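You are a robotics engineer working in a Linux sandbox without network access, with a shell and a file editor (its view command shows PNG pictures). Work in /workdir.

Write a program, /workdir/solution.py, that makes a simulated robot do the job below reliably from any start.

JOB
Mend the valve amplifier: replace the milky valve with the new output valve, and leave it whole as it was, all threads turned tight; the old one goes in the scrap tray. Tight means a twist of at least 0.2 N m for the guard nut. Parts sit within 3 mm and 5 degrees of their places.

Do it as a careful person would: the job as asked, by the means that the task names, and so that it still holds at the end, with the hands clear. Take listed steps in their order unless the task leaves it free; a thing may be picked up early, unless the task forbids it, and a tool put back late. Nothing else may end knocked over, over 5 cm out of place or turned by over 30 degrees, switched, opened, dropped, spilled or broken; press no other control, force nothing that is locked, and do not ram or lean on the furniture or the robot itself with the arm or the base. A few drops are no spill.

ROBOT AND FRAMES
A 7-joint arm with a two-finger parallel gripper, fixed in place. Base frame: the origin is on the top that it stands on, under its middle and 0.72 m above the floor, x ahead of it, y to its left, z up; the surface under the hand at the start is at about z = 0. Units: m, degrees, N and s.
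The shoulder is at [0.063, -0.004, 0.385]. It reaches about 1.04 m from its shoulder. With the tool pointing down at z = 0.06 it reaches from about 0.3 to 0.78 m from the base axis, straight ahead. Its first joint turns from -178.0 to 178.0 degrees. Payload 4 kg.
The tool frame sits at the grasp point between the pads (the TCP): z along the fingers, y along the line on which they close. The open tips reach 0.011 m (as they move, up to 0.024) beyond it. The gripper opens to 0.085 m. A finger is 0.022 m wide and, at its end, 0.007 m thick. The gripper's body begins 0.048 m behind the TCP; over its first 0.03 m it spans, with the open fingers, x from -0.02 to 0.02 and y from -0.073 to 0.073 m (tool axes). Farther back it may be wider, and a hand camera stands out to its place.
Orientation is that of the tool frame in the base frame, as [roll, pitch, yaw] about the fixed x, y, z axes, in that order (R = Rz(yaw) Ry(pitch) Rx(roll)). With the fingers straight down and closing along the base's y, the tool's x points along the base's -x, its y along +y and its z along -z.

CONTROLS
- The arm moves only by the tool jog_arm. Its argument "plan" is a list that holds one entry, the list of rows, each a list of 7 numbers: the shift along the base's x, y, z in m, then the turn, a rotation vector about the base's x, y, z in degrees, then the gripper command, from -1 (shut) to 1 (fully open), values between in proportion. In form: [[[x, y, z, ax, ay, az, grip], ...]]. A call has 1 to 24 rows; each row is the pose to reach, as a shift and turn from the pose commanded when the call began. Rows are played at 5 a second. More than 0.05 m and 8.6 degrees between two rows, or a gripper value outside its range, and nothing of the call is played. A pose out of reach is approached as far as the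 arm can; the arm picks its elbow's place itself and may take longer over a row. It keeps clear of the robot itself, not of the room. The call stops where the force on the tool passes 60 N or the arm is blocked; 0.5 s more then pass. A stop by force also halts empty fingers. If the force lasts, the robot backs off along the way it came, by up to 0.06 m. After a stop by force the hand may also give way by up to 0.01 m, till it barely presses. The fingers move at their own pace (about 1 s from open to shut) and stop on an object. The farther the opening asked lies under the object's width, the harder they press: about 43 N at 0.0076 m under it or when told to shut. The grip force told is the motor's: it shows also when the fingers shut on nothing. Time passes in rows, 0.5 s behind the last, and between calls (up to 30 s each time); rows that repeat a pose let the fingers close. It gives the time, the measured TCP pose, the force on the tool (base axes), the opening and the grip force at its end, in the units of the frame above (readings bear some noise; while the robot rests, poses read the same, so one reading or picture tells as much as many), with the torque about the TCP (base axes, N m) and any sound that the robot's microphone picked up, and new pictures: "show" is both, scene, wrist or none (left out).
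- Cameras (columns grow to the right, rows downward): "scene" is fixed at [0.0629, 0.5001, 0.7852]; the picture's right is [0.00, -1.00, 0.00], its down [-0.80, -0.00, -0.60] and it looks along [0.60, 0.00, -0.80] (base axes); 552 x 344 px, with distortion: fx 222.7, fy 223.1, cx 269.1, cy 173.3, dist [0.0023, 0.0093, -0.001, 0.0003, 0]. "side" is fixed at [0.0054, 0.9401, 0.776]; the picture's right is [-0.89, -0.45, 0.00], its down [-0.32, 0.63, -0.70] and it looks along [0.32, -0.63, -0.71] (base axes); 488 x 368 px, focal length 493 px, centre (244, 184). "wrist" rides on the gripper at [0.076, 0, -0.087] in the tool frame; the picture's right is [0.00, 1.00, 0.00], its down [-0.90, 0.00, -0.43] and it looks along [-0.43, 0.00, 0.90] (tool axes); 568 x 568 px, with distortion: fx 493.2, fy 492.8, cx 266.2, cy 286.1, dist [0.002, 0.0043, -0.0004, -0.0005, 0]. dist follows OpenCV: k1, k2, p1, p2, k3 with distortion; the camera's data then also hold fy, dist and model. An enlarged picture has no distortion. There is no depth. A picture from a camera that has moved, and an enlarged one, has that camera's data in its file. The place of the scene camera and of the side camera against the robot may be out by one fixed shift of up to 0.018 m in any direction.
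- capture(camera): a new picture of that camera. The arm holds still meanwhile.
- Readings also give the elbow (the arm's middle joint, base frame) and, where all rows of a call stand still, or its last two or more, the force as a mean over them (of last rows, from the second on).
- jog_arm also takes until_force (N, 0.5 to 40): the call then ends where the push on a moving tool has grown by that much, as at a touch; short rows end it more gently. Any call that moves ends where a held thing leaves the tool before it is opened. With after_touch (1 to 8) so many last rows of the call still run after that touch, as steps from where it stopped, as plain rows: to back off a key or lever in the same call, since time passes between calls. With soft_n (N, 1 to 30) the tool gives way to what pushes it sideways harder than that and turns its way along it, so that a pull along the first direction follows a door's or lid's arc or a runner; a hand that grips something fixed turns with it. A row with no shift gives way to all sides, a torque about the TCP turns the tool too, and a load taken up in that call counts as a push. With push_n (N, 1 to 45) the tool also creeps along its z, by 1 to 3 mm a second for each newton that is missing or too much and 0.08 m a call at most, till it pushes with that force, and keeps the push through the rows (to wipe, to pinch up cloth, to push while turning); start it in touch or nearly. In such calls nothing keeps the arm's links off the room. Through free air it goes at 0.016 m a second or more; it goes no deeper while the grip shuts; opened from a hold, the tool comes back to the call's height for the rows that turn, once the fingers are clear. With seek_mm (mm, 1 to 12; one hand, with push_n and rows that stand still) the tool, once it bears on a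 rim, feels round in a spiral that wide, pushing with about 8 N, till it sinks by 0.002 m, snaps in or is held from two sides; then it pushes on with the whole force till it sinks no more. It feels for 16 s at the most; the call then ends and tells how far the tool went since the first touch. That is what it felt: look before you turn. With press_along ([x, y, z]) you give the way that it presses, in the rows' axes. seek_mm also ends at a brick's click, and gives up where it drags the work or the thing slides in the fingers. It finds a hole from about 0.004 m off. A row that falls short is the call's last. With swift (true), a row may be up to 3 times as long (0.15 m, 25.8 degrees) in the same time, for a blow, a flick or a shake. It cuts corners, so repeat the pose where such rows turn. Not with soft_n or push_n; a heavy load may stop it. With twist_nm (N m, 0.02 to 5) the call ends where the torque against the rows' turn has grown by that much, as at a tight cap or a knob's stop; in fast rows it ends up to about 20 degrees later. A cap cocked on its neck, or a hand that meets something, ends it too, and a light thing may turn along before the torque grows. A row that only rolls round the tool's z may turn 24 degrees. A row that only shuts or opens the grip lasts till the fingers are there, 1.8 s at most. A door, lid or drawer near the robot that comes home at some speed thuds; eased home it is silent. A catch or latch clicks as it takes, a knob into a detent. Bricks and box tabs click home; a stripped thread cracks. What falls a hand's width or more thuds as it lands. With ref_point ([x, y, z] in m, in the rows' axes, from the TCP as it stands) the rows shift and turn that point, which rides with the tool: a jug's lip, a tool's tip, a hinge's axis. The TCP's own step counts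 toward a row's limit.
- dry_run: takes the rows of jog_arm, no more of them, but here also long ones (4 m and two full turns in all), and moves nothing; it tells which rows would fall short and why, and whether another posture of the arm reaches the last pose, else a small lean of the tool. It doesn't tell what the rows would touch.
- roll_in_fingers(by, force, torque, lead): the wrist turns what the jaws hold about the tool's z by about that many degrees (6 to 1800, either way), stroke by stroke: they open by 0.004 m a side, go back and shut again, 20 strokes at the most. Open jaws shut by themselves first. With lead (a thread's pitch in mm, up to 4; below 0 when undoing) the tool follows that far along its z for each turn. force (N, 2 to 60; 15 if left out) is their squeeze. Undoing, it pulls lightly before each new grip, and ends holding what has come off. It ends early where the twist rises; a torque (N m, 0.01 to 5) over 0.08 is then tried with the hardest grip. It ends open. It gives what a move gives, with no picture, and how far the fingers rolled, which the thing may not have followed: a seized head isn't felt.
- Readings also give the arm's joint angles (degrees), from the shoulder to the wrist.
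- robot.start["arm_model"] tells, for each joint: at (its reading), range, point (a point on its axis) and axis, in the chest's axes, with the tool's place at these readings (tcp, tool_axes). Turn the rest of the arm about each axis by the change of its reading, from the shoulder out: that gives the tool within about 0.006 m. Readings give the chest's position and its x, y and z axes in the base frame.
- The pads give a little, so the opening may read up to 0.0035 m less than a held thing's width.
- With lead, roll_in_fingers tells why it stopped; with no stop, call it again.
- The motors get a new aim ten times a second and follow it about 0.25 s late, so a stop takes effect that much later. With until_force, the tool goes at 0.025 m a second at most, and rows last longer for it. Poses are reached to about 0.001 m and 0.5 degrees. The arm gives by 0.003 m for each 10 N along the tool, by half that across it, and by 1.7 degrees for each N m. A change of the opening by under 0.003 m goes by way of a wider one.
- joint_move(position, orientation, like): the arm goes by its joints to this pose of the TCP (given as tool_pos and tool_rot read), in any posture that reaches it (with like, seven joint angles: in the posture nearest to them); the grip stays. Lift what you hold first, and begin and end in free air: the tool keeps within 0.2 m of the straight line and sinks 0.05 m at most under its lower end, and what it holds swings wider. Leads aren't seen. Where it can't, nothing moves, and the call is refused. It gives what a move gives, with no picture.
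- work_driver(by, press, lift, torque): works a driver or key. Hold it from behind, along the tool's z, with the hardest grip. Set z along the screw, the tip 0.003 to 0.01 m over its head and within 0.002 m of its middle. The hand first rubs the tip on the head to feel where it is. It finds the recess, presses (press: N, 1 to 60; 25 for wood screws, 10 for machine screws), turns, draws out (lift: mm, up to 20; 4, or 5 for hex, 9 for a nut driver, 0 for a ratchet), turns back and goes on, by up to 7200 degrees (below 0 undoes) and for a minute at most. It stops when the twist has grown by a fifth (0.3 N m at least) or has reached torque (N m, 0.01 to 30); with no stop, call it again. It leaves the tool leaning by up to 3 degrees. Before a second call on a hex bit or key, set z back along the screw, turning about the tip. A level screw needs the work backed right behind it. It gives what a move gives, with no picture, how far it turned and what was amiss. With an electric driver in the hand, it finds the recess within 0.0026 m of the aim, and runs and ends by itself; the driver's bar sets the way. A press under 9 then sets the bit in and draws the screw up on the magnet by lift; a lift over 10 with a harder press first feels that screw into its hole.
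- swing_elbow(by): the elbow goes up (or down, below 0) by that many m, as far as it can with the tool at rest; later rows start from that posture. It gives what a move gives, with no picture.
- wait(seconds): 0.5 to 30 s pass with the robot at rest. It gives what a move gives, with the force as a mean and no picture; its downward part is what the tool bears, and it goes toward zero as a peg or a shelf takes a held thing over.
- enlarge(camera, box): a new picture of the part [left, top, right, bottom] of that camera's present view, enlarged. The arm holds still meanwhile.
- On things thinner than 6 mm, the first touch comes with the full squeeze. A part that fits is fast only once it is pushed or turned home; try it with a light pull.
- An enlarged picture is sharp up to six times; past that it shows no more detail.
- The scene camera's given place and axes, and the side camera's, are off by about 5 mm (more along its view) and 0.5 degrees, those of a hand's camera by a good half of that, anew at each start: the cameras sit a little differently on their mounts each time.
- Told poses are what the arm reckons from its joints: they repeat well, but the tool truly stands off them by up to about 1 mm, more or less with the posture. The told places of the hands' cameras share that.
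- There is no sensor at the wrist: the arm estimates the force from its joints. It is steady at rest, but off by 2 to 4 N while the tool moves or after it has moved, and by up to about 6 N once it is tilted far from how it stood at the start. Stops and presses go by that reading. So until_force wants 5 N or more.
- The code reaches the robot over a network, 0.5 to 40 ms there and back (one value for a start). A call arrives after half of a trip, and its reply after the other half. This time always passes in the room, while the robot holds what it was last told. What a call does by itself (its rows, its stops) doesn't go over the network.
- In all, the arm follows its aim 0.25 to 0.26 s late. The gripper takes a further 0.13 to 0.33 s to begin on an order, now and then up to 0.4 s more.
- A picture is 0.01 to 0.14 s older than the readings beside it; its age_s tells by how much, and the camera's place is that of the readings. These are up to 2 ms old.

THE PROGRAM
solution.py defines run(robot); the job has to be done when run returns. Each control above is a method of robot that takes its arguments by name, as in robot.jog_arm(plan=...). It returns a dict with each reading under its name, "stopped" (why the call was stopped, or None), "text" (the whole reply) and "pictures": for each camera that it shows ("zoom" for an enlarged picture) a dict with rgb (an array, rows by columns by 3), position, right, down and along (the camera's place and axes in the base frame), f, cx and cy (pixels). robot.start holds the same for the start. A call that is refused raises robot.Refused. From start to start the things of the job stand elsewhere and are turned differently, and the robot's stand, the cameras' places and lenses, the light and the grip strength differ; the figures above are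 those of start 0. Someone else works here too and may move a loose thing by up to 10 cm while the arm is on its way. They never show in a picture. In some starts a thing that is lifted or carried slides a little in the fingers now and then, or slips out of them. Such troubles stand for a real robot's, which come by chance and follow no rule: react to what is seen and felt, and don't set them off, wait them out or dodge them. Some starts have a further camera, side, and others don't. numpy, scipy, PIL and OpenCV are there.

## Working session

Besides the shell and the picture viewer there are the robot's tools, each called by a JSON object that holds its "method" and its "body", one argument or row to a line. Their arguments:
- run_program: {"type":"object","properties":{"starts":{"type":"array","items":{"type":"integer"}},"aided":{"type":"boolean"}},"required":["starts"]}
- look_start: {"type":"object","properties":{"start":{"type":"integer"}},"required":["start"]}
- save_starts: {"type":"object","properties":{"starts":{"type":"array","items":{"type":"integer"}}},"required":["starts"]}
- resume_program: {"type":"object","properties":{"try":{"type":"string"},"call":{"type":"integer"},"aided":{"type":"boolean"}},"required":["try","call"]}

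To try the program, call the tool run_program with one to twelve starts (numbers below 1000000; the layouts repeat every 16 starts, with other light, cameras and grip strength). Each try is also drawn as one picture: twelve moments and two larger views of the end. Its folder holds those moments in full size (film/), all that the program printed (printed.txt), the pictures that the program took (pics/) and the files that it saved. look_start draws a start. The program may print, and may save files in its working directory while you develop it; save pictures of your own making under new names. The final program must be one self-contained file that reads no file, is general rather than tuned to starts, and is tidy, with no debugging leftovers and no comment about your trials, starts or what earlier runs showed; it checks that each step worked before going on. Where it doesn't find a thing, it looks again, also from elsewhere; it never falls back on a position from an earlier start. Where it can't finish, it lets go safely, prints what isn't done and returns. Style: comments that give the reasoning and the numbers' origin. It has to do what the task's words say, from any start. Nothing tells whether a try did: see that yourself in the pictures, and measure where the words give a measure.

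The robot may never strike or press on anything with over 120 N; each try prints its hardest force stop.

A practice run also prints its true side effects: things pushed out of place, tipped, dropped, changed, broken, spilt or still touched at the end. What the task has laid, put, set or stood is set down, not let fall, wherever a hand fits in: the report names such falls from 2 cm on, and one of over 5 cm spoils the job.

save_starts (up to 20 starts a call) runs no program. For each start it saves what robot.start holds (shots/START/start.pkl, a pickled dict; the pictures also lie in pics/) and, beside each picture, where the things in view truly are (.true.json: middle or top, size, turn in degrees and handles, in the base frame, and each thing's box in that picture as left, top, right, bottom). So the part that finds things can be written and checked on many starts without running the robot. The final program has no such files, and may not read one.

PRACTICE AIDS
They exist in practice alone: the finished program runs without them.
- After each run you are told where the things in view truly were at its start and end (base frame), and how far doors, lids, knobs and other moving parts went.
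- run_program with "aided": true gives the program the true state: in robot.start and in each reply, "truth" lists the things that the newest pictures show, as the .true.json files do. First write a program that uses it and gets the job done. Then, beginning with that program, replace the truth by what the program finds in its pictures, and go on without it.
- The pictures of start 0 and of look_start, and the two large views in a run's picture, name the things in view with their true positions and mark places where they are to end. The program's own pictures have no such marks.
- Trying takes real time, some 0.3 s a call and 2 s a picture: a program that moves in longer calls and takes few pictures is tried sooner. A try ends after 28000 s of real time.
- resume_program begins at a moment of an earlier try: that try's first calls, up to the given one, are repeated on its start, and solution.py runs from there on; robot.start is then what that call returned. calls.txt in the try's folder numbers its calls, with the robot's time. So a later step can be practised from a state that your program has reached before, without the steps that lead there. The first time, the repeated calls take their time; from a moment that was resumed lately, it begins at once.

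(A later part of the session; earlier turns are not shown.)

```bash
cd /workdir; cat src/p3_vis.py
```

```text
# ---------------------------------------------------------------- pictures

def ramp(values, low, high):
    return np.clip((values - low) / (high - low), 0, 1)


def sample(image, pixels):
    """The image at these pixels (an array of rows by columns by 2), interpolated."""
    pixels = pixels.astype(np.float32)
    return cv2.remap(image, pixels[..., 0], pixels[..., 1], cv2.INTER_LINEAR,
                     borderMode=cv2.BORDER_REPLICATE)


class View:
    """A picture, its camera, and which of its pixels show the scene rather than the hand."""

    def __init__(self, picture, mount=np.eye(4)):
        self.rgb = picture["rgb"].astype(np.float32)
        self.camera = frame(picture["position"], picture["along"], picture["right"]) @ mount
        self.focal = np.array([picture["f"], picture.get("fy", picture["f"])])
        self.centre = np.array([picture["cx"], picture["cy"]])
        self.dist = np.array(picture.get("dist", np.zeros(5)))
        self.clear = np.zeros(self.rgb.shape[:2], np.uint8)
        self.clear[2:-2, 2:-2] = 1

    def project(self, local):
        """The pixels of points given in the camera's own frame."""
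        xy = np.clip(local[..., :2] / np.maximum(local[..., 2:], 1e-3), -3, 3)
        k1, k2, p1, p2, k3 = self.dist
        r2 = (xy ** 2).sum(-1, keepdims=True)
        gain = 1 + r2 * (k1 + r2 * (k2 + r2 * k3)) + 2 * (xy @ [p2, p1])[..., None]
        return (xy * gain + r2 * [p2, p1]) * self.focal + self.centre

    def pixels(self, points):
        return self.project(place(inverse(self.camera), points))

    def scale(self, point):
        """Pixels to the metre at this point."""
        return self.focal[0] / max(place(inverse(self.camera), point)[2], 0.03)

    def hide(self, points):
        """Leave out the part of the picture that these points span."""
        local = place(inverse(self.camera), points)
        pixels = self.project(local[local[:, 2] > 0.03])
        if len(pixels) > 2:
            cv2.fillConvexPoly(self.clear, cv2.convexHull(np.round(pixels).astype(np.int32)), 0)

    def without(self, solids, height):
        """A copy that leaves out what these solids show above a height."""
        view = copy(self)
        view.clear = self.clear.copy()
        for solid in solids:
            if solid.top > height:
                view.hide(np.maximum(solid.corners(), [-np.inf, -np.inf, height]))
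        return view

    def lookup(self, image, pixels):
        """The image's values at these pixels, and whether they show the scene."""
        height, width = self.clear.shape
        columns = np.clip(np.round(pixels[..., 0]), 0, width - 1).astype(int)
        rows = np.clip(np.round(pixels[..., 1]), 0, height - 1).astype(int)
        return image[rows, columns], self.clear[rows, columns] > 0

    def colours(self):
        """Soft maps of yellow and red.  Ratios of channels don't change with light and shade:
        log green/blue is over 1 on guard and tray, 0.4 on the table and 0 on the board;
        log red/green is 0.8 on the board and under 0.4 on the others."""
        r, g, b = np.log(cv2.GaussianBlur(self.rgb, (0, 0), 0.7) + 4).transpose(2, 0, 1)
        return ramp(g - b, 0.5, 0.75), ramp(r - g, 0.35, 0.6) * ramp(g - b, 0.45, 0.25)

    def light(self):
        """Log of the red channel, in which black parts stand out from board and table alike."""
        return np.log(cv2.GaussianBlur(self.rgb[..., 0], (0, 0), 0.7) + 8)

    def warmth(self):
        """High on board, table and guard, low on black or grey parts, in sun and in shade."""
        r, _, b = np.log(cv2.GaussianBlur(self.rgb, (0, 0), 0.7) + 8).transpose(2, 0, 1)
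        return r - 0.85 * b

    def unblackness(self):
        """Low on black parts, also where they lie on grey metal."""
        return self.warmth() + 0.5 * self.light()

    def yellowness(self):
        """A map whose edges are those of the guard, whatever the light on it."""
        _, g, b = cv2.GaussianBlur(self.rgb, (0, 0), 0.7).transpose(2, 0, 1)
        return 2 * (g - b) / (g + b + 40)


# ---------------------------------------------------------------- finding things roughly

def patch(xs, ys, z, step):
    x, y = np.meshgrid(span(*xs, step), span(*ys, step))
    return np.column_stack([x.ravel(), y.ravel(), np.full(x.size, z)])


def square(half, step):
    return patch((-half, half), (-half, half), 0, step)


def best_place(view, pattern, places, yaws, most):
    """The pose at which a pattern fits the picture best, and its score of at most 1.

    A pattern is a list of (map, points of the thing, the map's expected values there); at most
    `most` points of each are used.  The score is their mean correlation, lessened where the map
    is flat (it should vary by well over 0.05) or where points are out of sight.
    """
    into = inverse(view.camera)
    origins = place(into, places).astype(np.float32)
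    best = (-np.inf, None)
    for yaw in yaws:
        turn = into[:3, :3] @ pose(turn=yaw * Z)[:3, :3]
        score = 0
        for image, points, expected in pattern:
            some = np.random.default_rng(0).permutation(len(points))[:most]
            local = origins[:, None] + (points[some] @ turn.T).astype(np.float32)
            values, clear = view.lookup(image, view.project(local))
            share = clear / np.maximum(clear.sum(1, keepdims=True), 1)
            a, b = [v - (share * v).sum(1, keepdims=True) for v in (values, expected[some])]
            spreads = [(share * v * v).sum(1) + 0.05 ** 2 for v in (a, b)]
            score += (share * a * b).sum(1) * np.sqrt(clear.mean(1) / (spreads[0] * spreads[1]))
        k = int(np.argmax(score))
        if score[k] / len(pattern) > best[0]:
            best = (score[k] / len(pattern), pose(places[k], yaw * Z))
    return best


def spots(view, mask, z, step):
    """The places at height z that the marked pixels show, thinned out to one in each cell."""
    rows, columns = np.nonzero(mask & (view.clear > 0))
    rays = np.column_stack([(np.column_stack([columns, rows]) - view.centre) / view.focal,
                            np.ones(len(rows))]) @ view.camera[:3, :3].T
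    rays, eye = rays[rays[:, 2] < -0.1], view.camera[:3, 3]
    points = eye + rays * ((z - eye[2]) / rays[:, 2:])
    points = points[np.hypot(*points[:, :2].T) < 1.0]
    cells = np.unique(np.round(points[:, :2] / step), axis=0) * step
    return np.column_stack([cells, np.full(len(cells), z)])


def search(view, pattern, places, step, yaws):
    """best_place over the given places and yaws, then twice more finely about the best."""
    if len(places) == 0:
        return 0.0, np.eye(4)
    score, T = best_place(view, pattern, places, yaws, 200)
    turns = np.linspace(-1, 1, 7) * (yaws[1] - yaws[0]) if len(yaws) > 1 else np.zeros(1)
    for fine in (1, 1 / 3):
        near = T[:3, 3] + fine * square(step, step / 2.9)
        score, T = best_place(view, pattern, near, azimuth(T[:3, 0]) + fine * turns, 2000)
    return score, T


def within(points, xs, half_y):
    return (points[:, 0] > xs[0]) & (points[:, 0] < xs[1]) & (np.abs(points[:, 1]) < half_y)


def spot_amplifier(view):
    """A score and the amplifier's frame, from the colours of board, tray and guard."""
    yellow, red = view.colours()
    floor = patch((-0.33, 0.33), (-0.15, 0.2), BOARD_TOP, 0.012)
    tray = within(floor - [*TRAY_AT, 0], (-TRAY_HALF[0], TRAY_HALF[0]), TRAY_HALF[1])
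    board = within(floor - 0.025 * Y, (-0.29, 0.29), 0.135) & ~tray
    open_floor = ~within(floor - 0.1 * Y, (-0.15, 0.15), 0.16)
    chassis = patch((-0.125, 0.125), (-0.045, 0.11), CHASSIS_TOP, 0.02)
    guard = patch((-0.12, 0.12), (-0.02, 0.02), GUARD_TOP, 0.01)
    pattern = [(red, np.vstack([floor[open_floor], chassis]), np.r_[board[open_floor], 0 * chassis[:, 0]]),
               (yellow, np.vstack([floor[open_floor], guard]), np.r_[tray[open_floor], 1 + 0 * guard[:, 0]])]
    reds = spots(view, red > 0.8, 0, 0.025)[:, None] + square(0.1, 0.025)
    places = np.unique(np.round(reds.reshape(-1, 3) / 0.025), axis=0) * 0.025
    return search(view, pattern, places, 0.025, np.arange(0, 360, 10))


def spot_guard(view, places, yaws, nuts_on=False):
    """A score and the guard's frame: more yellow than what is round it and seen in its vents.

    With the nuts on, these mark its ends, beyond which the yellow tray may show.
    """
    x, y = GUARD_HALF
    reach = x if nuts_on else x + 0.02
    points = patch((-reach, reach), (-y - 0.01, y + 0.01), 0, 0.002)
    vents = np.hypot(np.abs(points[:, :1] - VENTS_X).min(1), points[:, 1]) < VENT_RADIUS
    nuts = np.hypot(np.abs(points[:, :1] - STUDS_X).min(1), points[:, 1]) < NUT_RADIUS * nuts_on
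    points[nuts, 2] = NUT_HEIGHT / 2
    sheet = within(points, (-x, x), y) & ~vents & ~nuts
    return search(view, [(view.yellowness(), points, 1.0 * sheet)], places, 0.006, yaws)


def spot_tray(view, places):
    """A score and the tray's frame, which lies on the table: a yellow oblong with a rim."""
    x, y = TRAY_HALF + 0.005
    points = patch((-x - 0.02, x + 0.02), (-y - 0.02, y + 0.02), TRAY_RIM - 0.007, 0.003)
    pattern = [(view.yellowness(), points, 1.0 * within(points, (-x, x), y))]
    return search(view, pattern, places, 0.008, np.arange(0, 180, 10))


def match_nut(view, image, nut):
    """A score and the pose of a nut near this pose, by the black silhouette it should show."""
    middle = place(nut, -NUT_HEAD / 2 * Z)
    sight = frame(np.zeros(3), middle - view.camera[:3, 3], view.camera[:3, 0])
    points = square(0.022, 0.002)
    points = place(sight, points[np.linalg.norm(points, axis=1) < 0.022])
    rays = middle + points + span(-0.015, 0.015, 0.002)[:, None, None] * sight[:3, 2]
    miss = [Solid.cylinder(nut, 0, 0, radius, (-depth, 0)).distances(rays.reshape(-1, 3))
            for radius, depth in ((NUT_RADIUS, NUT_HEAD), (COLLAR_RADIUS, NUT_HEIGHT))]
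    outside = ramp(np.reshape(miss, (-1, len(points))).min(0), -0.001, 0.002)
    score, T = search(view, [(image, points, outside)], middle + square(0.008, 0.004), 0.004, [0])
    return score, shifted(nut, T[:3, 3] - middle)


def spot_nut(view, places):
    """A score and the frame of a nut that lies flat or stands on its rim: the darkest few blobs
    of its size are matched against both.  Which side is up doesn't show, black on black."""
    image, found = view.unblackness(), [(0.0, np.eye(4))]
    points = square(0.02, 0.002)
    outside = ramp(np.linalg.norm(points, axis=1), 0.009, 0.015)
    for _ in range(3):
        score, flat = search(view, [(image, points - NUT_HEAD / 2 * Z, outside)], places, 0.004, [0])
        if score < 0.4:
            break
        rims = [flat @ frame(NUT_HEAD / 2 * axis, axis, Z) for axis in ring(24)]
        found += [match_nut(view, image, T) for T in (flat, *rims)]
        places = places[np.linalg.norm(places - flat[:3, 3], axis=1) > 0.02]
    return max(found, key=lambda match: match[0])


def spot_valve(view, places):
    """A score and the frame of a valve that lies with its middle at one of the places.

    Its base is black from side to side, while the glass shows a black core only half as wide.
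    """
    points = patch((-0.01, VALVE_LENGTH + 0.01), (-0.025, 0.025), 0, 0.0015)
    warmth = np.ones(len(points))
    for xs, radius, value in [((0.002, 0.012), 0.01, 0.3), ((0, 0.012), 0.004, 0),
                              (BASE_SPAN, BASE_RADIUS, 0), ((BASE_SPAN[1], 0.076), GLASS_RADIUS, 0.55),
                              ((0.038, 0.068), 0.007, 0.05), ((0.076, 0.082), 0.014, 0.15),
                              ((0.082, 0.088), 0.012, 0.1)]:
        warmth[within(points, xs, radius)] = value
    pattern = [(view.warmth(), points - VALVE_LENGTH / 2 * X, warmth)]
    one = search(view, pattern, places, 0.005, np.arange(0, 360, 10))
    near = one[1][:3, 3] + square(0.01, 0.005)
    other = search(view, pattern, near, 0.005, azimuth(-one[1][:3, 0]) + np.array([-5, 0, 5]))
    score, T = max(one, other, key=lambda found: found[0])
    return score, frame(T[:3, 3] - VALVE_LENGTH / 2 * T[:3, 0], T[:3, 0], -Z)


# ---------------------------------------------------------------- fitting outlines

def prism_outline(eye, points, normals, depth):
    """The outline of a plate whose top face has these rim points and outward normals: where a
    wall faces the eye it is the wall's lower edge.  Gives points, tangents and the way out."""
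    lower = np.einsum("ij,ij->i", normals, eye - points) > 0
    return (points - np.outer(lower * depth, Z), np.cross(Z, normals),
            normals + np.outer(1 - 2 * lower, Z))


def guard_outline(eye):
    """The guard's sides, ends and vents; its frame lies in the middle of its top face."""
    (x, y), sheet = GUARD_HALF, 0.002
    along, across = span(-x + 0.004, x - 0.004, 0.004), span(-y + 0.005, y - 0.005, 0.002)
    rims = [(v * X + VENT_RADIUS * ring(24), -ring(24), sheet) for v in VENTS_X]
    for s in (1, -1):
        rims.append((np.outer(along, X) + s * y * Y, np.tile(s * Y, (len(along), 1)), GUARD_DEPTH))
        rims.append((np.outer(across, Y) + s * x * X, np.tile(s * X, (len(across), 1)), sheet))
    return [np.vstack(part) for part in zip(*[prism_outline(eye, *rim) for rim in rims])]


def lathe_outline(eye, profile):
    """The outline of a convex turned part, given as (radius, z) from its foot to its top."""
    profile = np.array(profile)
    faces = np.vstack([(0, -1), [unit(d[::-1] * [1, -1]) for d in np.diff(profile, axis=0)], (0, 1)])
    around, parts = ring(72), []
    for k, (radius, z) in enumerate(profile):  # a corner shows where just one of its faces does
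        points = radius * around + z * Z
        below, above = [n * around + m * Z for n, m in faces[k:k + 2]]
        facing = [np.einsum("ij,ij->i", n, eye - points) > 0 for n in (below, above)]
        keep = facing[0] != facing[1]
        parts.append((points[keep], np.cross(Z, around[keep]), (below + above)[keep]))
    for (n, m), low, high in zip(faces[1:], profile, profile[1:]):  # where sight grazes a face
        cosine = (low[0] - m / n * (eye[2] - low[1])) / max(np.hypot(*eye[:2]), 1e-6)
        if abs(cosine) < 1:
            for side in (1, -1):
                out = level(azimuth(eye) + side * np.degrees(np.arccos(cosine)))
                a, b = low[0] * out + low[1] * Z, high[0] * out + high[1] * Z
                t = span(0.1, 0.9, 0.001 / np.linalg.norm(b - a))[:, None]
                parts.append((a + t * (b - a), unit(b - a) + 0 * t, n * out + m * Z + 0 * t))
    return [np.vstack(part) for part in zip(*parts)]


def nut_outline(eye):
    return lathe_outline(eye, [(NUT_RADIUS, -NUT_HEAD), (NUT_RADIUS, 0)])


def valve_outline(eye):
    """The sides and the foot of the black base; the clear glass shows too little."""
    (low, high), radius = BASE_SPAN, BASE_RADIUS - 0.0005  # light spills over its dark edge
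    parts = lathe_outline(eye, [(radius - 0.001, low), (radius, low + 0.001), (radius, high)])
    return [part[parts[0][:, 2] < high - 0.002] for part in parts]


def find_edges(view, image, pixels, normals, reach):
    """How far along each normal the image rises most steeply, whether it does so clearly,
    and whether that stretch is in plain view."""
    steps = np.arange(-reach - 2, reach + 2.1, 0.5)
    lines = pixels[:, None] + normals[:, None] * steps[:, None]
    slope = 2 * gaussian_filter1d(sample(image, lines), 1.6, axis=1, order=1)
    peak = 4 + np.argmax((slope * np.exp(-0.5 * (steps / reach) ** 2))[:, 4:-4], axis=1)
    before, at, after = [slope[np.arange(len(peak)), peak + k] for k in (-1, 0, 1)]
    fine = np.clip(0.5 * (before - after) / np.minimum(before - 2 * at + after, -1e-6), -1, 1)
    clear = view.lookup(image, lines[:, [4, len(steps) // 2, -5]])[1].all(1)
    return steps[peak] + 0.5 * fine, clear & (at > 0.03), clear


def fit(views, images, outline, guess, spread, reaches, mount_spread=(0,) * 6):
    """Fit a thing's outline to the edges in some pictures.

    The images are brighter outside the thing than in it.  spread tells how far the guess may be
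    off, as shifts and turns in the thing's own axes (0 holds one fixed); mount_spread tells the
    same of the camera's mount.  Edges are sought within each of the reaches (metres) in turn.
    Gives the pose, the correction of the mount, and the share of the outline that was matched.
    """
    spread = np.array([*spread, *mount_spread], float)
    x = np.zeros(12)

    def poses(x):
        x = x * spread
        return guess @ pose(x[:3], x[3:6]), pose(x[6:9], x[9:])

    def seen(view, x):
        thing, mount = poses(x)
        return inverse(view.camera @ mount) @ thing

    for reach in reaches:
        slopes, misses, widths, shown = [], [], [], 0
        for view, image in zip(views, images):
            T = seen(view, x)
            points, tangents, outward = outline(inverse(T)[:3, 3])
            pixels, ahead, out = [view.project(place(T, points + 1e-4 * d))
                                  for d in (0, tangents, outward)]
            normals = (ahead - pixels)[:, ::-1] * [1, -1]
            normals *= np.sign(np.einsum("ij,ij->i", normals, out - pixels))[:, None]
            normals /= np.linalg.norm(normals, axis=1, keepdims=True) + 1e-12
            width = max(2.0, reach * view.scale(guess[:3, 3]))
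            miss, good, clear = find_edges(view, image, pixels, normals, width)
            moved = [view.project(place(seen(view, x + 1e-3 * e), points)) for e in np.eye(12)]
            slopes.append(1e3 * np.einsum("kij,ij->ik", moved - pixels, normals)[good])
            misses.append(miss[good])
            widths.append(np.full(good.sum(), width))
            shown += clear.sum()
        J, misses, widths = np.vstack(slopes), np.concatenate(misses), np.concatenate(widths)
        step = np.zeros(12)
        for share in (1, 0.6, 0.4, 0.3, 0.25, 0.25):  # edges that don't agree count less and less
            left = (misses - J @ step) / (share * widths)
            weights = 1 / (1 + left ** 2) ** 2 / (0.5 * widths) ** 2
            step = np.linalg.solve((J.T * weights) @ J + np.eye(12), (J.T * weights) @ misses - x)
        x = x + step
    return (*poses(x), (np.abs(left) < 2).sum() / max(shown, 30))
```

```bash
cd /workdir; cat src/p4_hand.py
```

```text
# ---------------------------------------------------------------- moving the hand

def hide_fingers(view, tool, opening):
    """Leave the pads, and the links behind them, out of a picture from the hand camera."""
    skin = hand_skin(opening)
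    for side in (1, -1):
        finger = skin[(side * skin[:, 1] > 0) & (skin[:, 2] > -0.045)]
        link = finger[:, 2] < fingertip(opening) - 0.039
        view.hide(place(tool, finger[link]))
        view.hide(place(tool, finger[~link]))


class Hand:
    """Moves the tool, takes pictures, and keeps track of what is in the way."""

    def __init__(self, robot):
        self.robot = robot
        self.chain = Chain(robot.start)
        self.part = None               # the part in the fingers
        self.held = np.eye(4)          # its pose in the tool frame
        self.heard = ""                # the sounds picked up since this was last emptied
        self.note(robot.start)
        self.aim = self.tool           # the pose last commanded: rows count from it
        self.opening = FULL_OPENING    # the opening last commanded
        pictures = robot.start["pictures"]
        self.solids = robot_solids([p["position"] for name, p in pictures.items() if name != "wrist"])
        self.whole = View(pictures["wrist"])
        self.lens = inverse(self.tool) @ self.whole.camera
        self.mount = np.eye(4)         # how far the hand camera is off its told place

    def note(self, reply):
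        """Take in the readings of a reply."""
        turn = Rotation.from_euler("xyz", reply["tool_rot"], degrees=True)
        self.tool = pose(reply["tool_pos"], turn.as_rotvec(degrees=True))
        self.joints = np.array(reply["joint angles"])
        self.width = reply["gripper_width"]
        self.heard += str(reply.get("heard", ""))
        return reply

    def watch_part(self, reply):
        """Keep track of the part held, and raise Lost if the fingers have shut without it."""
        part = self.part
        if part is not None:
            part.near = place(self.tool @ self.held, part.middle)
            if SLIP in reply["text"]:  # the fingers may yet catch it by another edge
                self.note(self.robot.wait(seconds=0.5))
            if self.width < 0.005:
                self.part, part.astray = None, True
                raise Lost(f"the {part.name} slipped out of the fingers")

    def play(self, steps, **options):
        """Play steps of (shift, turn, opening).  Tells why they stopped, or None."""
        rows = [[*map(float, shift), *map(float, turn),
                 float(np.clip(2 * opening / FULL_OPENING - 1, -1, 1))]
                for shift, turn, opening in steps]
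        reply = self.note(self.robot.jog_arm(plan=[rows], **options))
        shift, turn, self.opening = steps[-1]
        end = shifted(turned(self.aim, turn), shift)
        stopped = reply["stopped"] or ("out of reach" if "out of reach" in reply["text"] else None)
        slipped = SLIP in (stopped or "")
        if stopped and not slipped and "until_force" in options and shift.any():
            # The command stays on the rows' line, as far along it as the tool got.
            share = gap(self.aim, self.tool)[0] @ shift / (shift @ shift)
            self.aim = shifted(turned(self.aim, share * turn), share * shift)
        else:
            self.aim = self.tool if stopped or "push_n" in options else end
        self.watch_part(reply)
        return self.move(end, **options) if slipped else stopped

    def grip(self, opening):
        self.play([(np.zeros(3), np.zeros(3), opening)])

    def move(self, target, stride=0.03, **options):
        """Go straight to a pose, by at most this stride a row.  Tells why it stopped, or None."""
        while True:
            shift, turn = gap(self.aim, target)
            count = int(max(np.linalg.norm(shift) / stride, np.linalg.norm(turn) / 7)) + 1
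            stopped = self.play([(shift * k / count, turn * k / count, self.opening)
                                 for k in range(1, min(count, 24) + 1)], **options)
            if stopped or count <= 24:
                return stopped

    def glide(self, target):
        """A straight move through what should be free air."""
        stopped = self.move(target)
        if stopped:
            raise Failure("the arm was stopped on its way: " + stopped)

    def feel(self, target, force=7, stride=0.003):
        """Go slowly toward a pose until something pushes back.  Tells how far short it ends.

        The force reading jumps by up to 4 N as the arm sets off, so a stop counts only if a
        second go gets no farther.
        """
        way = unit(target[:3, 3] - self.aim[:3, 3])
        short = np.inf
        while True:
            stopped = self.move(target, stride, until_force=force)
            before, short = short, gap(self.tool, target)[0] @ way
            if not stopped or short > before - 0.002:
                return short

    def spin(self, angle, rise=0.0):
        """Turn the downward tool about its own axis.  At over 12 degrees a row the last joint
        can't keep up, and the elbow swings far out."""
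        count = int(np.ceil(abs(angle) / 12))
        stopped = self.play([(rise * k / count * Z, angle * k / count * Z, self.opening)
                             for k in range(1, count + 1)])
        if stopped:
            raise Failure("the hand was stopped in turning: " + stopped)

    def roll(self, **options):
        """Turn what lies between the fingers stroke by stroke.  Tells what came of it."""
        reply = self.note(self.robot.roll_in_fingers(**options))
        self.aim, self.opening = self.tool, self.width
        return reply["text"]

    def seek(self, radius, force):
        """Feel round in a spiral for the hole that the part held belongs in, and push it in."""
        self.play([(np.zeros(3), np.zeros(3), self.opening)], seek_mm=1000 * radius,
                  push_n=force, press_along=[0, 0, -1])

    # ---- keeping clear

    def clearance(self, tool, skin, but=()):
        """The least distance from these points of the tool frame to anything in the room."""
        points = place(tool, skin)
        return min(s.distances(points).min() for name, s in self.solids.items() if name not in but)

    def lower(self, names, height):
        """Those of the named things that end below this height."""
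        return [name for name in names if name in self.solids and self.solids[name].top < height]

    def arm_clearance(self, q):
        """The clearance of the upper arm and the forearm, whose radius is about 0.055 m."""
        _, joints, _ = self.chain.forward(q)
        t = span(0, 1, 0.1)[:, None]
        links = np.vstack([joints[a] + t * (joints[b] - joints[a]) for a, b in ((1, 3), (3, 5))])
        return self.clearance(np.eye(4), links) - 0.055

    def posture(self, tool):
        """The strain and the joint angles of the easiest clear posture for a pose, or (inf, None).

        The same pose gives the same posture, so the error of the told pose, which goes with
        the posture, repeats too.
        """
        best = (np.inf, None)
        for swing in (0, 25, -25, 50, -50, 75, -75):
            if best[0] < abs(swing):
                break
            for q in self.chain.postures(tool, swing):
                room = self.arm_clearance(q)
                strain = self.chain.strain(q) + 2000 * max(0, 0.06 - room)
                if room > 0.025 and strain < best[0]:
                    best = (strain, q)
        return best

    def easiest(self, choices, opening, least=0.002, but=(), allowed=lambda tool: True):
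        """The best of some (cost, tool pose) that the hand can come down to, or None.

        Each millimetre of room under 6 more than the least counts as much as 10 of strain.
        A floor that the hand stays above needs no room.
        """
        skin, best = hand_skin(opening), (np.inf, None)
        for cost, tool in sorted(choices, key=lambda choice: choice[0]):
            if cost >= best[0]:
                break
            if not allowed(tool):
                continue
            above = shifted(tool, HOVER * Z)
            floors = self.lower(FLOORS, place(tool, skin)[:, 2].min())
            room = min(self.clearance(tool, skin, (*but, *floors)),
                       self.clearance(above, skin, but)) - least
            cost += 1e4 * max(0, 0.006 - room)
            if room > 0 and cost < best[0]:
                cost += max(self.posture(tool)[0], self.posture(above)[0])
                best = min(best, (cost, tool), key=lambda choice: choice[0])
        return best[1]

    def way_is_clear(self, postures, skin):
        """Whether all keeps its distance while the joints turn evenly from posture to posture."""
        along = [first + t * (last - first) for first, last in zip(postures, postures[1:])
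                 for t in span(0, 1, 2 / max(np.abs(last - first).max(), 2))]
        room = min(0.05, *[self.arm_clearance(q) - 0.005 for q in (postures[0], postures[-1])])
        return all(self.clearance(self.chain.forward(q)[0], skin) > 0.018
                   and self.arm_clearance(q) > room
                   for q in np.random.default_rng(0).permutation(along))

    def lifts(self, tool, q, heights):
        """For each height, the pose and the posture lifted straight up to it or as far as can be."""
        found = []
        for height in heights:
            higher = shifted(tool, max(height - tool[2, 3], 0) * Z)
            reached = self.chain.follow(q, higher)
            if reached is not None and self.chain.slack(reached) > min(0, self.chain.slack(q)) - 1 \
                    and reached[3] > min(q[3], LEAST_BEND) - 1:
                tool, q = higher, reached
            found.append((tool, q))
        return found

    def swing(self, q, target=None):
        """Go to a posture by the joints.  In legs of 45 degrees the arm keeps to the way checked."""
        first, count = self.joints, int(np.abs(q - self.joints).max() / 45) + 1
        for k in range(1, count + 1):
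            like = first + (q - first) * k / count
            leg = target if k == count and target is not None else self.chain.forward(like)[0]
            angles = Rotation.from_matrix(leg[:3, :3]).as_euler("xyz", degrees=True)
            reply = self.note(self.robot.joint_move(
                position=leg[:3, 3].tolist(), orientation=angles.tolist(), like=like.tolist()))
            self.aim = self.tool if reply["stopped"] else leg
            self.watch_part(reply)
            if SLIP in (reply["stopped"] or ""):
                return self.swing(q, target)
            if reply["stopped"]:
                raise Failure("the arm was stopped on its way: " + reply["stopped"])

    def travel(self, target, rises=(0, 10, 20, 40)):
        """Go to a pose in free air by the lowest clear way: straight up, across by the joints,
        and straight down.  Where that isn't enough, the shoulder raises the arm in between."""
        skin = hand_skin(self.width)
        if self.part is not None:
            skin = np.vstack([skin, place(self.held, self.part.skin)])
        goal = self.posture(target)[1]
        if goal is None:
            raise Failure("the place is out of the arm's reach")
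        heights = np.arange(min(self.aim[2, 3], target[2, 3]), 0.55, 0.02)
        ends = zip(heights, self.lifts(self.aim, self.joints, heights), self.lifts(target, goal, heights))
        ways = [(height + 0.015 * rise, rise, first, last)
                for height, first, last in ends for rise in rises]
        for _, rise, (first, q_first), (last, q_last) in sorted(ways, key=lambda way: way[0]):
            between = [self.chain.raised(q, rise) for q in (q_first, q_last) if rise]
            if self.way_is_clear([q_first, *between, q_last], skin):
                break
        else:
            raise Failure("there is no clear way for the arm")
        if first[2, 3] > self.aim[2, 3] + 1e-3:
            self.glide(first)
        try:
            for q in between:
                self.swing(q)
            self.swing(q_last, last)
        except self.robot.Refused:  # the robot's own check keeps other margins
            if len(rises) == 1:
                raise Failure("the robot finds no way for the arm")
            return self.travel(target, rises[1:])
        if last[2, 3] > target[2, 3] + 1e-3:
            self.glide(target)

    # ---- looking

    def look(self, around=None, radius=0.0):
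        """A picture from the hand camera; given a point, enlarged to show that radius round it."""
        camera = self.tool @ self.lens
        if around is None:
            picture = self.robot.capture(camera="wrist")["pictures"]["wrist"]
        else:
            self.whole.camera = camera @ self.mount
            limit = min(self.whole.clear.shape) - 1
            half = min(radius * self.whole.scale(around), limit / 2)
            middle = np.clip(self.whole.pixels(around), half, limit - half)
            box = [int(v) for v in (*(middle - half), *(middle + half))]
            picture = self.robot.enlarge(camera="wrist", box=box)["pictures"]["zoom"]
        # A picture's own told place isn't quite rigid with the tool, which is what matters here.
        view = View({**picture, "position": camera[:3, 3]}, self.mount)
        hide_fingers(view, self.tool, self.width)
        return view

    def look_down_on(self, point, distance=0.3):
        """A picture of a point from as nearly straight above as the arm gets, or None."""
        choices = []
        for lean in (5, 15, 25, 35):
            for side in range(0, 360, 45):
                along = place(pose(turn=lean * level(side + 90)), -Z)
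                for near in (0, 0.05):
                    eye = point - (distance - near) * along
                    for up in self.outward(point) + np.array([0, -60, 60]):
                        camera = frame(eye, along, np.cross(along, level(up)))
                        choices.append((2 * lean + 500 * near, camera @ inverse(self.lens)))
        tool = self.easiest(choices, FULL_OPENING, least=0.03)
        if tool is None:
            return None
        self.travel(tool)
        self.grip(FULL_OPENING)
        return self.look()

    def outward(self, point):
        """The azimuth of the downward tool's x with the last joint in the middle of its range."""
        return azimuth(point - self.chain.points[0])
```

```bash
cd /workdir; cat src/p5_parts.py
```

```text
# ---------------------------------------------------------------- the loose parts

class Part:
    """A loose part: where it was last known to be, and how it is found and gripped.

    Each kind of part tells:
        skin, middle   points on it and its middle, in its own frame
        rest           how high that frame lies over what the part lies on
        opening        how far the fingers open for it
        widths         between which widths they read when they hold it
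        sure           the score that a spot must pass to be this part
        parking        where it is best laid aside, in the amplifier's frame
        lyings         the poses in which it may be laid down at the origin
    """

    def __init__(self, name, at):
        self.name = name
        self.pose = at              # where it last lay
        self.near = self.centre()   # where it last was, lying or carried
        self.astray = False         # whether it has to be looked for

    def centre(self):
        return place(self.pose, self.middle)

    def bottom(self):
        return place(self.pose, self.skin)[:, 2].min()

    def solid(self):
        return Solid(self.pose, *zip(self.skin.min(0), self.skin.max(0)))

    def measure(self, hand):
        """Its pose in the tool frame, as far as the hand camera can tell it."""
        return hand.held


class Nut(Part):
    skin = np.vstack([tube_skin(NUT_RADIUS, (-NUT_HEAD, 0), 0.005),
                      tube_skin(COLLAR_RADIUS, (-NUT_HEIGHT, -NUT_HEAD), 0.005)])
    middle = -NUT_HEAD / 2 * Z
    rest = NUT_HEIGHT
    opening = 0.036
    widths = (0.007, 0.031)     # from across the head's faces to across its corners
    head_width = 0.022          # over this, the fingers hold the head by its knurled rim
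    sure = 0.75
    parking = (-0.22, -0.18, 0)
    grip_height = fingertip(0.026) - NUT_HEAD - 0.0005  # on its stud, the pads just cover the head
    tip_height = 0.0015         # when it lies loose, they end this far over the floor
    leans = (0, 20, -20, 42, -42, 67)  # any farther, and the hand's body would touch the floor

    def __init__(self, name, seat):
        super().__init__(name, seat)
        self.seat = seat    # its pose when it is fully home
        self.undone = 0     # how many turns it is from there, or None when it is off its thread

    def on_thread(self):
        return shifted(self.seat, self.undone * NUT_PITCH * Z)

    def is_flat(self):
        return abs(self.pose[2, 2]) > 0.9

    def spot(self, view, places):
        return spot_nut(view, places)

    def sight(self, hand):
        """Its pose as seen from just above the grasp, or None if it isn't there."""
        view = hand.look(self.centre(), 0.04)
        image = view.unblackness()
        score, seen = match_nut(view, image, self.pose)
        if score < self.sure - 0.1:
            return None
        if self.is_flat():
            seen, _, _ = fit([view], [image], nut_outline, seen, (0.003, 0.003, 0, 0, 0, 0),
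                             (0.003, 0.002, 0.001, 0.0007))
        return seen

    def grasps(self):
        """The more nearly the fingers come at its top face, the more nearly upright they can
        lay it down.  Whatever their lean, the pads reach almost to the floor at its middle."""
        axis, grasps = self.pose[:3, 2], []
        yaws = azimuth(axis) + np.arange(0, 360, 15 if self.is_flat() else 90)
        for yaw, lean in product(yaws, self.leans):
            corner = self.centre() - np.copysign(PAD_HALF, lean) * level(2 * lean)[0] * level(yaw)
            corner[2] = self.bottom() + self.tip_height
            tool = leaning(corner, yaw, lean)
            askew = np.degrees(np.arccos(np.clip(-tool[:3, 2] @ axis, -1, 1)))
            grasps.append((6 * askew + 2 * abs(lean), tool))
        return grasps

    def lyings(self, held, along, outward):
        """As nearly upright as the hand can lean.  Let go 20 degrees past standing on its rim,
        it topples onto its collar, so even one that lay upside down comes right."""
        lean = max(self.leans, key=lambda lean: round((leaning(0 * Z, 0, lean) @ held)[2, 2], 2))
        T = leaning(0.001 * Z, 0, lean) @ held
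        T = shifted(T, [*-T[:2, 3], max(0, -place(T, self.skin)[:, 2].min())])
        return [pose(turn=yaw * Z) @ T for yaw in outward + np.arange(0, 360, 45)]


class Guard(Part):
    skin = box_skin(*np.outer(GUARD_HALF, [-1, 1]), (-GUARD_DEPTH, 0), 0.01)
    middle = -GUARD_DEPTH / 2 * Z
    rest = GUARD_DEPTH
    opening = 0.068
    widths = (0.046, 0.053)
    sure = 0.55
    parking = (-0.02, -0.18, 0)
    grip_height = fingertip(0.05) - GUARD_DEPTH + 0.003  # the tips end 3 mm above its edges

    def lyings(self, held, along, outward):
        return [pose(self.rest * Z, (along + yaw) * Z) for yaw in (0, 180)]

    def spot(self, view, places):
        score, T = spot_guard(view, places, np.arange(0, 180, 10))
        return score, T if T[:3, 0] @ self.pose[:3, 0] > 0 else turned(T, 180 * Z)

    def fit(self, view, guess, spread):
        """Its pose from its edges, or None if too few of them are where they should be."""
        T, _, share = fit([view], [-view.yellowness()], guard_outline, guess, spread,
                          (0.006, 0.004, 0.003, 0.002, 0.0012, 0.001))
        return T if share > 0.45 else None

    def sight(self, hand):
        return self.fit(hand.look(), self.pose, (0.005, 0.005, 0.002, 1, 2, 2))

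    def measure(self, hand):
        seen = self.fit(hand.look(), hand.tool @ hand.held, (0.005, 0.001, 0.003, 0.5, 4, 0.5))
        return hand.held if seen is None else inverse(hand.tool) @ seen

    def grasps(self):
        return [(0, self.pose @ frame(self.grip_height * Z, -Z, side * X)) for side in (1, -1)]


class Valve(Part):
    skin = np.vstack([tube_skin(0.01, (0, BASE_SPAN[0]), 0.006),
                      tube_skin(BASE_RADIUS, (BASE_SPAN[0], VALVE_LENGTH), 0.006)])
    middle = VALVE_LENGTH / 2 * Z
    rest = (BASE_RADIUS + GLASS_RADIUS) / 2
    opening = 0.039
    widths = (0.026, 0.034)
    sure = 0.55
    parking = (-0.12, -0.26, 0)

    def lying(self, yaw):
        return frame(self.rest * Z - VALVE_LENGTH / 2 * level(yaw), level(yaw), -Z)

    def lyings(self, held, along, outward):
        return [self.lying(outward + yaw) for yaw in (180, 135, 225, 100, 260)]

    def spot(self, view, places):
        return spot_valve(view, places)

    def sight(self, hand):
        score, seen = spot_valve(hand.look(), self.centre() + square(0.012, 0.004))
        return seen if score > self.sure and seen[:3, 2] @ self.pose[:3, 2] > 0.95 else None

    def measure(self, hand):
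        guess = hand.tool @ hand.held
        view = hand.look(place(guess, 0.03 * Z), 0.045)
        seen, _, share = fit([view], [view.warmth()], valve_outline, guess,
                             (0.004, 0.001, 0.006, 0.5, 5, 0),
                             (0.008, 0.005, 0.003, 0.002, 0.001, 0.0007))
        if share < 0.4:
            return hand.held
        # The picture tells the place along the axis well, but the depth between the pads only
        # to 3 mm and the lean to 3 degrees; within that, the grasp tells them better.
        shift, turn = gap(np.eye(4), inverse(guess) @ seen)
        if abs(shift[0]) < 0.003 and abs(turn[1]) < 3:
            return hand.held @ pose(shift[2] * Z)
        return inverse(hand.tool) @ seen

    @staticmethod
    def grasp(lean, along=GLASS_MIDDLE, roll=0):
        """The tool's pose in the valve's frame: it comes along x, `lean` degrees off the valve's
        axis, with the camera over the base, and the tips' lowest corner 11 mm past the axis.
        Rolled about that axis one tip goes lower, so then they go less deep."""
        c, s, _ = level(lean)
        depth = 0.011 - 0.02 * abs(level(roll)[1])
        back = fingertip(0.03) * s + PAD_HALF * abs(c) - depth
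        return pose(turn=roll * Z) @ frame((along + back * c / s) * Z - back * X,
                                           s * X - c * Z, -s * Z - c * X)

    def grasps(self):
        """First those across the glass, with which it goes between the other valves and lies
        flat in the tray; then any that lifts it, to lay it down where such a grasp fits."""
        good = [(3 * abs(lean - 70) + 3 * abs(roll) + 3000 * abs(along - GLASS_MIDDLE),
                 self.pose @ self.grasp(lean, along, roll))
                for lean, roll, along in product((60, 65, 70, 80), (0, 10, -10),
                                                 (0.05, GLASS_MIDDLE, 0.064))]
        ends = (np.eye(4), pose(VALVE_LENGTH * Z, 180 * X))
        other = [(200 + abs(lean - 90) + 3 * abs(roll) + 1000 * abs(along - VALVE_LENGTH / 2),
                  self.pose @ end @ self.grasp(lean, along, roll))
                 for lean, roll, along, end in product(range(45, 121, 15), range(-20, 21, 10),
                                                       span(0.022, 0.067, 0.012), ends)]
        return good + other
```

```bash
cd /workdir; sed -n 1,330p src/p6_job.py
```

```text
# ---------------------------------------------------------------- handling any part

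class Bench:
    """Finds the amplifier, and finds, picks up and lays down loose parts about it."""

    def __init__(self, robot):
        self.hand = Hand(robot)
        self.amp = np.eye(4)    # the amplifier's frame
        self.front = None       # a picture of the table in front of it
        self.bare = None        # which of that picture's pixels show bare table

    def settle_amplifier(self, amp):
        self.amp = amp
        self.hand.solids.update(bench_solids(amp))

    def settle(self, part, at):
        """Note where a part lies."""
        part.pose, part.astray = at, False
        part.near = part.centre()
        self.hand.solids[part.name] = part.solid()

    # ---- finding

    def views_of_room(self):
        """The pictures of the start, then pictures from high over the table all round."""
        robot = self.hand.robot
        yield [View(picture) for picture in robot.start["pictures"].values()]
        for side in (0, 45, -45, 80, -90):
            with suppress(Failure):
                self.hand.travel(downward(0.5 * level(side) + 0.5 * Z, side))
            yield [self.hand.look(), View(robot.capture(camera="scene")["pictures"]["scene"])]

    def locate_amplifier(self):
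        """Find it roughly, then exactly by its guard.  Seeing the guard from three sides also
        tells how the hand camera sits on its mount."""
        hand = self.hand
        for views in self.views_of_room():
            score, amp = max(map(spot_amplifier, views), key=lambda found: found[0])
            if score < 0.45:
                continue
            self.settle_amplifier(amp)
            view = hand.look_down_on(place(amp, GUARD_TOP * Z), 0.32)
            if view is None:
                continue
            places = place(amp, square(0.05, 0.004) + GUARD_TOP * Z)
            score, guard = spot_guard(view, places, azimuth(amp[:3, 0]) + np.arange(-8, 9, 2), True)
            if score < 0.6:
                continue
            self.settle_amplifier(shifted(guard, -GUARD_TOP * Z))
            views = [view]
            for side in azimuth(guard[:3, 0]) + np.array([90, 180, 270]):
                tool = downward(guard[:3, 3] + 0.105 * Z + 0.02 * level(side), side)
                if hand.easiest([(0, tool)], FULL_OPENING) is not None:
                    hand.travel(tool)
                    views.append(hand.look())
            guard, mount, share = fit(
                views, [-view.yellowness() for view in views], guard_outline, guard,
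                (0.005, 0.005, 0, 0, 0, 1), (0.005, 0.004, 0.003, 0.002, 0.0012, 0.001),
                mount_spread=(0.003, 0.003, 0.004, 0.4, 0.4, 0.4))
            if share > 0.5:
                hand.mount = mount
                return self.settle_amplifier(shifted(guard, -GUARD_TOP * Z))
        raise Failure("the amplifier is nowhere to be seen")

    def resting_places(self, centre, radius, floors):
        """A grid of points round a centre, each on the highest of these floors that is there."""
        points = centre * [1, 1, 0] + square(radius, 0.006) - Z
        for solid in (self.hand.solids[name] for name in floors if name in self.hand.solids):
            over = solid.distances(points * [1, 1, 0] + (solid.top - 0.001) * Z) < 0
            points[over, 2] = np.maximum(points[over, 2], solid.top)
        return points[points[:, 2] >= 0]

    def survey(self, near, shelves=(), but=()):
        """Pictures from above a point, then from ever farther round it.  Each is given for the
        floors and for each shelf, without the known things that stand on them, together with
        the resting places that it shows: first the near ones, then all."""
        hand = self.hand
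        for centre in near + np.vstack([np.zeros(3), 0.15 * ring(6), 0.35 * ring(10)]):
            centre[2] = self.resting_places(centre, 0.01, (*FLOORS, *shelves))[:, 2].max()
            whole = hand.look_down_on(centre)
            if whole is None:
                continue
            for radius, floors in product((0.03, 0.15), [*[(name,) for name in shelves], FLOORS]):
                places = self.resting_places(centre, radius, floors)
                if len(places):
                    view = whole.without([solid for name, solid in hand.solids.items()
                                          if name not in (*floors, *but) and solid.top < 0.2],
                                         places[:, 2].min())
                    yield view, places[view.lookup(view.clear, view.pixels(places))[1]]

    def find(self, part):
        """Look for a part.  One that was last above the amplifier may lie on it."""
        self.hand.solids.pop(part.name, None)
        for view, places in self.survey(part.near, self.hand.lower(SHELVES, part.near[2] + 0.01)):
            score, seen = part.spot(view, places + part.rest * Z)
            if score > part.sure:
                return self.settle(part, seen)
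        raise Failure(f"the {part.name} is nowhere to be seen")

    # ---- picking up

    def close_on(self, part, opening=SHUT):
        """Shut the fingers on a part.  Raises Lost, with them open, unless they read its width."""
        hand = self.hand
        hand.grip(opening)
        if not part.widths[0] < hand.width < part.widths[1]:
            hand.grip(part.opening)
            part.astray = True
            raise Lost(f"the fingers missed the {part.name}")
        hand.part, hand.held = part, inverse(hand.tool) @ part.pose
        x, _, z, origin = hand.held[:3].T
        if abs(z[1]) < 0.5:  # the pads draw its axis into the plane midway between them
            across = np.cross(Y, z) * np.copysign(1, np.cross(Y, z) @ x)
            hand.held = frame(origin * [1, 0, 1], z * [1, 0, 1], across)
        hand.solids.pop(part.name, None)

    def reach_for(self, part, grasp):
        """Come down on a grasp and shut the fingers.  Raises Lost if the part isn't there."""
        if self.hand.feel(grasp) > 0.004:
            part.astray = True
            raise Lost(f"the fingers landed on something by the {part.name}")
        self.close_on(part)

    def touching(self, part):
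        """The names of a part and of the shelves under it, which the fingers may come close to."""
        return (part.name, *self.hand.lower(SHELVES, part.bottom() + 0.002))

    def approach(self, part):
        """Bring the hand over a part that lies loose, and give the grasp.  Since the part may
        have been moved, it is looked at once more from there, and looked for if it is gone."""
        hand = self.hand
        for _ in range(8):
            if part.astray:
                self.find(part)
            grasp = hand.easiest(part.grasps(), part.opening, but=self.touching(part))
            if grasp is None:
                self.nudge(part)
                continue
            hand.grip(part.opening)
            hand.travel(shifted(grasp, HOVER * Z))
            seen = part.sight(hand)
            if seen is None:
                part.astray = True
                continue
            grasp = seen @ inverse(part.pose) @ grasp
            self.settle(part, seen)
            if hand.easiest([(0, grasp)], part.opening, 0, self.touching(part)) is not None:
                hand.glide(shifted(grasp, HOVER * Z))
                return grasp
        raise Failure(f"the fingers can't get at the {part.name}")

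    def take_hold(self, part):
        self.reach_for(part, self.approach(part))

    def rise(self):
        """Go straight up out of a tight place."""
        if self.hand.feel(shifted(self.hand.aim, HOVER * Z), force=15, stride=0.005) > 0.01:
            raise Failure("the hand is caught")

    def rake(self, part, way, length):
        """The pose from which the shut fingers can push a part this way and this far, with
        nothing in their way or the part's, to where there is a grasp; or None."""
        hand, touching = self.hand, self.touching(part)
        but = (*touching, *hand.lower(FLOORS, part.bottom() + 0.002))
        stroke = [pose(s * way) for s in span(0, length, 0.01)]
        rooms = [hand.clearance(T @ part.pose, part.skin, but) for T in stroke]
        grasps = [(cost, stroke[-1] @ grasp) for cost, grasp in part.grasps()]
        if (min(rooms) < min(rooms[0] - 0.002, 0.002)
                or hand.easiest(grasps, part.opening, 0.008, touching) is None):
            return None
        rear = part.centre() - np.ptp(place(part.pose, part.skin) @ way) / 2 * way
        skin, across, choices = hand_skin(SHUT), np.cross(Z, way), []
        for lean, side, face, aside in product((5, 15, 25, 40), range(0, 360, 45), (1, -1),
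                                               (0, 1, -1, 2, -2)):
            tool = frame(rear - RUN_UP * way + 0.004 * aside * across,
                         place(pose(turn=lean * level(side)), -Z), face * across)
            tool = tool @ pose(-fingertip(SHUT) * Z)
            tool[2, 3] += part.bottom() + 0.003 - place(tool, skin)[:, 2].min()
            choices.append((2 * lean + 20 * abs(aside), tool))
        stroke.append(pose((length + 0.02) * way))
        return hand.easiest(choices, SHUT, but=touching[1:], allowed=lambda tool: all(
            hand.clearance(T @ tool, skin, but) > 0.003 for T in stroke))

    def nudge(self, part):
        """Push a part that the fingers can't get round to where they can."""
        hand = self.hand
        axes = [*part.pose[:3, 2::-1].T, *self.amp[:3, :2].T]
        ways = [unit(side * axis * [1, 1, 0]) for axis in axes if abs(axis[2]) < 0.5
                for side in (1, -1)]
        for length, way in product((0.04, 0.07, 0.1), ways):
            tool = self.rake(part, way, length)
            if tool is not None:
                hand.grip(SHUT)
                hand.travel(shifted(tool, HOVER * Z))
                if hand.feel(tool) < 0.004:
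                    # The fingers' backs stand about 15 mm ahead of their middle.
                    hand.feel(shifted(tool, (RUN_UP - 0.015 + length) * way), force=8)
                    hand.glide(shifted(hand.aim, -0.012 * way))
                self.rise()
                part.near, part.astray = part.centre() + length * way, True
                return
        raise Failure(f"the fingers can't get at the {part.name}")

    # ---- laying down

    def open_hand(self, at):
        """Let go of the part held, which rests at this pose."""
        hand = self.hand
        part, hand.part = hand.part, None
        self.settle(part, at)
        hand.grip(part.opening)

    def set_down(self, tool):
        """Lower the part held until it rests, and let go.  Tells whether the place was free."""
        hand = self.hand
        lying = tool @ hand.held
        hand.travel(shifted(tool, HOVER * Z))
        hand.held = hand.part.measure(hand)
        if hand.easiest([(0, lying @ inverse(hand.held))], hand.part.opening) is not None:
            tool = lying @ inverse(hand.held)  # it may have slid in the fingers
            hand.glide(shifted(tool, HOVER * Z))
        free = hand.feel(shifted(tool, -0.02 * Z)) < 0.02 + 0.018
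        if free:
            self.open_hand(lying)
        self.rise()
        return free

    def is_free(self, lying):
        """Whether the part held would lie on bare table at this pose, well away from the rest."""
        skin = self.hand.part.skin
        bare, clear = self.front.lookup(self.bare, self.front.pixels(place(lying, 1.2 * skin)))
        return (bare & clear).all() and self.hand.clearance(lying, skin, ("table",)) > 0.025

    def park(self):
        """Lay the part held on the table in front of the board."""
        hand, part = self.hand, self.hand.part
        wanted = place(self.amp, part.parking)
        points = place(self.amp, patch((-0.32, 0.12), (-0.32, -0.14), 0, 0.02))
        lyings = part.lyings(hand.held, azimuth(self.amp[:3, 0]), hand.outward(wanted))
        choices = [(1000 * np.linalg.norm(point - wanted), shifted(tool, point))
                   for tool in lyings @ inverse(hand.held) for point in points]
        for _ in range(4):
            tool = hand.easiest(choices, part.opening, least=0.015,
                                allowed=lambda tool: self.is_free(tool @ hand.held))
            if tool is None:
                break
            if self.set_down(tool):
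                return
            choices = [c for c in choices if np.linalg.norm(gap(c[1], tool)[0]) > 0.06]
        raise Failure(f"there is no free place for the {part.name}")

    def persist(self, attempt):
        """Do something; each time its part is lost, get clear and begin it again."""
        for _ in range(20):
            try:
                return attempt()
            except Lost as trouble:
                print(f"Trying again: {trouble}.")
                self.rise()
        raise Failure("it keeps going wrong")


# ---------------------------------------------------------------- the job

class Job(Bench):
    """The steps of the repair."""

    def __init__(self, robot):
        super().__init__(robot)
        self.nuts = []
        self.guard = self.old = self.new = None
        self.home = None    # the guard's pose on its studs
        self.tray = None    # the scrap tray's frame
        self.socket = None  # a valve's pose in the milky one's socket

    def take_stock(self):
        """Find all that the job needs before anything is taken apart."""
        self.locate_amplifier()
        self.home = self.amp @ pose(GUARD_TOP * Z)
        self.guard = Guard("guard", self.home)
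        self.nuts = [Nut(name, self.home @ pose((x, 0, NUT_HEIGHT)))
                     for name, x in zip(("first nut", "second nut"), STUDS_X)]
        for part in (*self.nuts, self.guard):
            self.settle(part, part.pose)
        self.settle_tray(self.amp @ pose((*TRAY_AT, 0)))
        self.new = Valve("new valve", self.amp @ pose((*STAND_AT, 0)))  # the search begins here
        self.find(self.new)
        self.front = self.hand.look_down_on(place(self.amp, (-0.1, -0.19, 0)), 0.42)
        if self.front is None:
            raise Failure("the table in front of the amplifier is out of reach")
        image = self.front.unblackness()  # shade takes off up to 0.4, a thing or the floor over 1
        self.bare = image > np.median(image) - 0.7

    # ---- nuts

    def over_stud(self, nut, turn):
        """Bring the hand over a nut's stud, turned this far from the middle of its range.  Gives
        the tool's pose for the nut when it is fully home."""
        hand, top = self.hand, nut.seat[:3, 3]
        tool = downward(top + nut.grip_height * Z, hand.outward(top))
        hand.travel(shifted(tool, HOVER * Z))
        hand.spin(turn)
        return turned(tool, turn * Z)

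    def stroke(self, nut, angle):
        """Turn the nut held, following its thread; a positive angle undoes it."""
        self.hand.spin(angle, NUT_PITCH * angle / 360)
        nut.undone += angle / 360

    def regrip(self, nut, angle, opening=SHUT):
        """Let go of a nut on its thread, turn the hand back by this angle, and grip it again."""
        self.open_hand(nut.on_thread())
        self.hand.spin(angle, nut.pose[2, 3] + nut.grip_height - self.hand.aim[2, 3])
        self.close_on(nut, opening)

    def nut_holds(self):
        """Pull lightly on the nut held.  If it isn't on its thread, it comes 12 mm up."""
        before = self.hand.aim
        if self.hand.feel(shifted(before, 0.012 * Z), force=6, stride=0.002) < 0.006:
            return False
        self.hand.move(before)
        return True

    def unscrew(self, nut):
        self.settle(nut, nut.on_thread())
        self.hand.grip(nut.opening)
        home = self.over_stud(nut, -STROKE / 2)
        self.reach_for(nut, shifted(home, nut.undone * NUT_PITCH * Z))
        for _ in range(2 * NUT_TURNS * 360 // STROKE):
            self.stroke(nut, STROKE)
```

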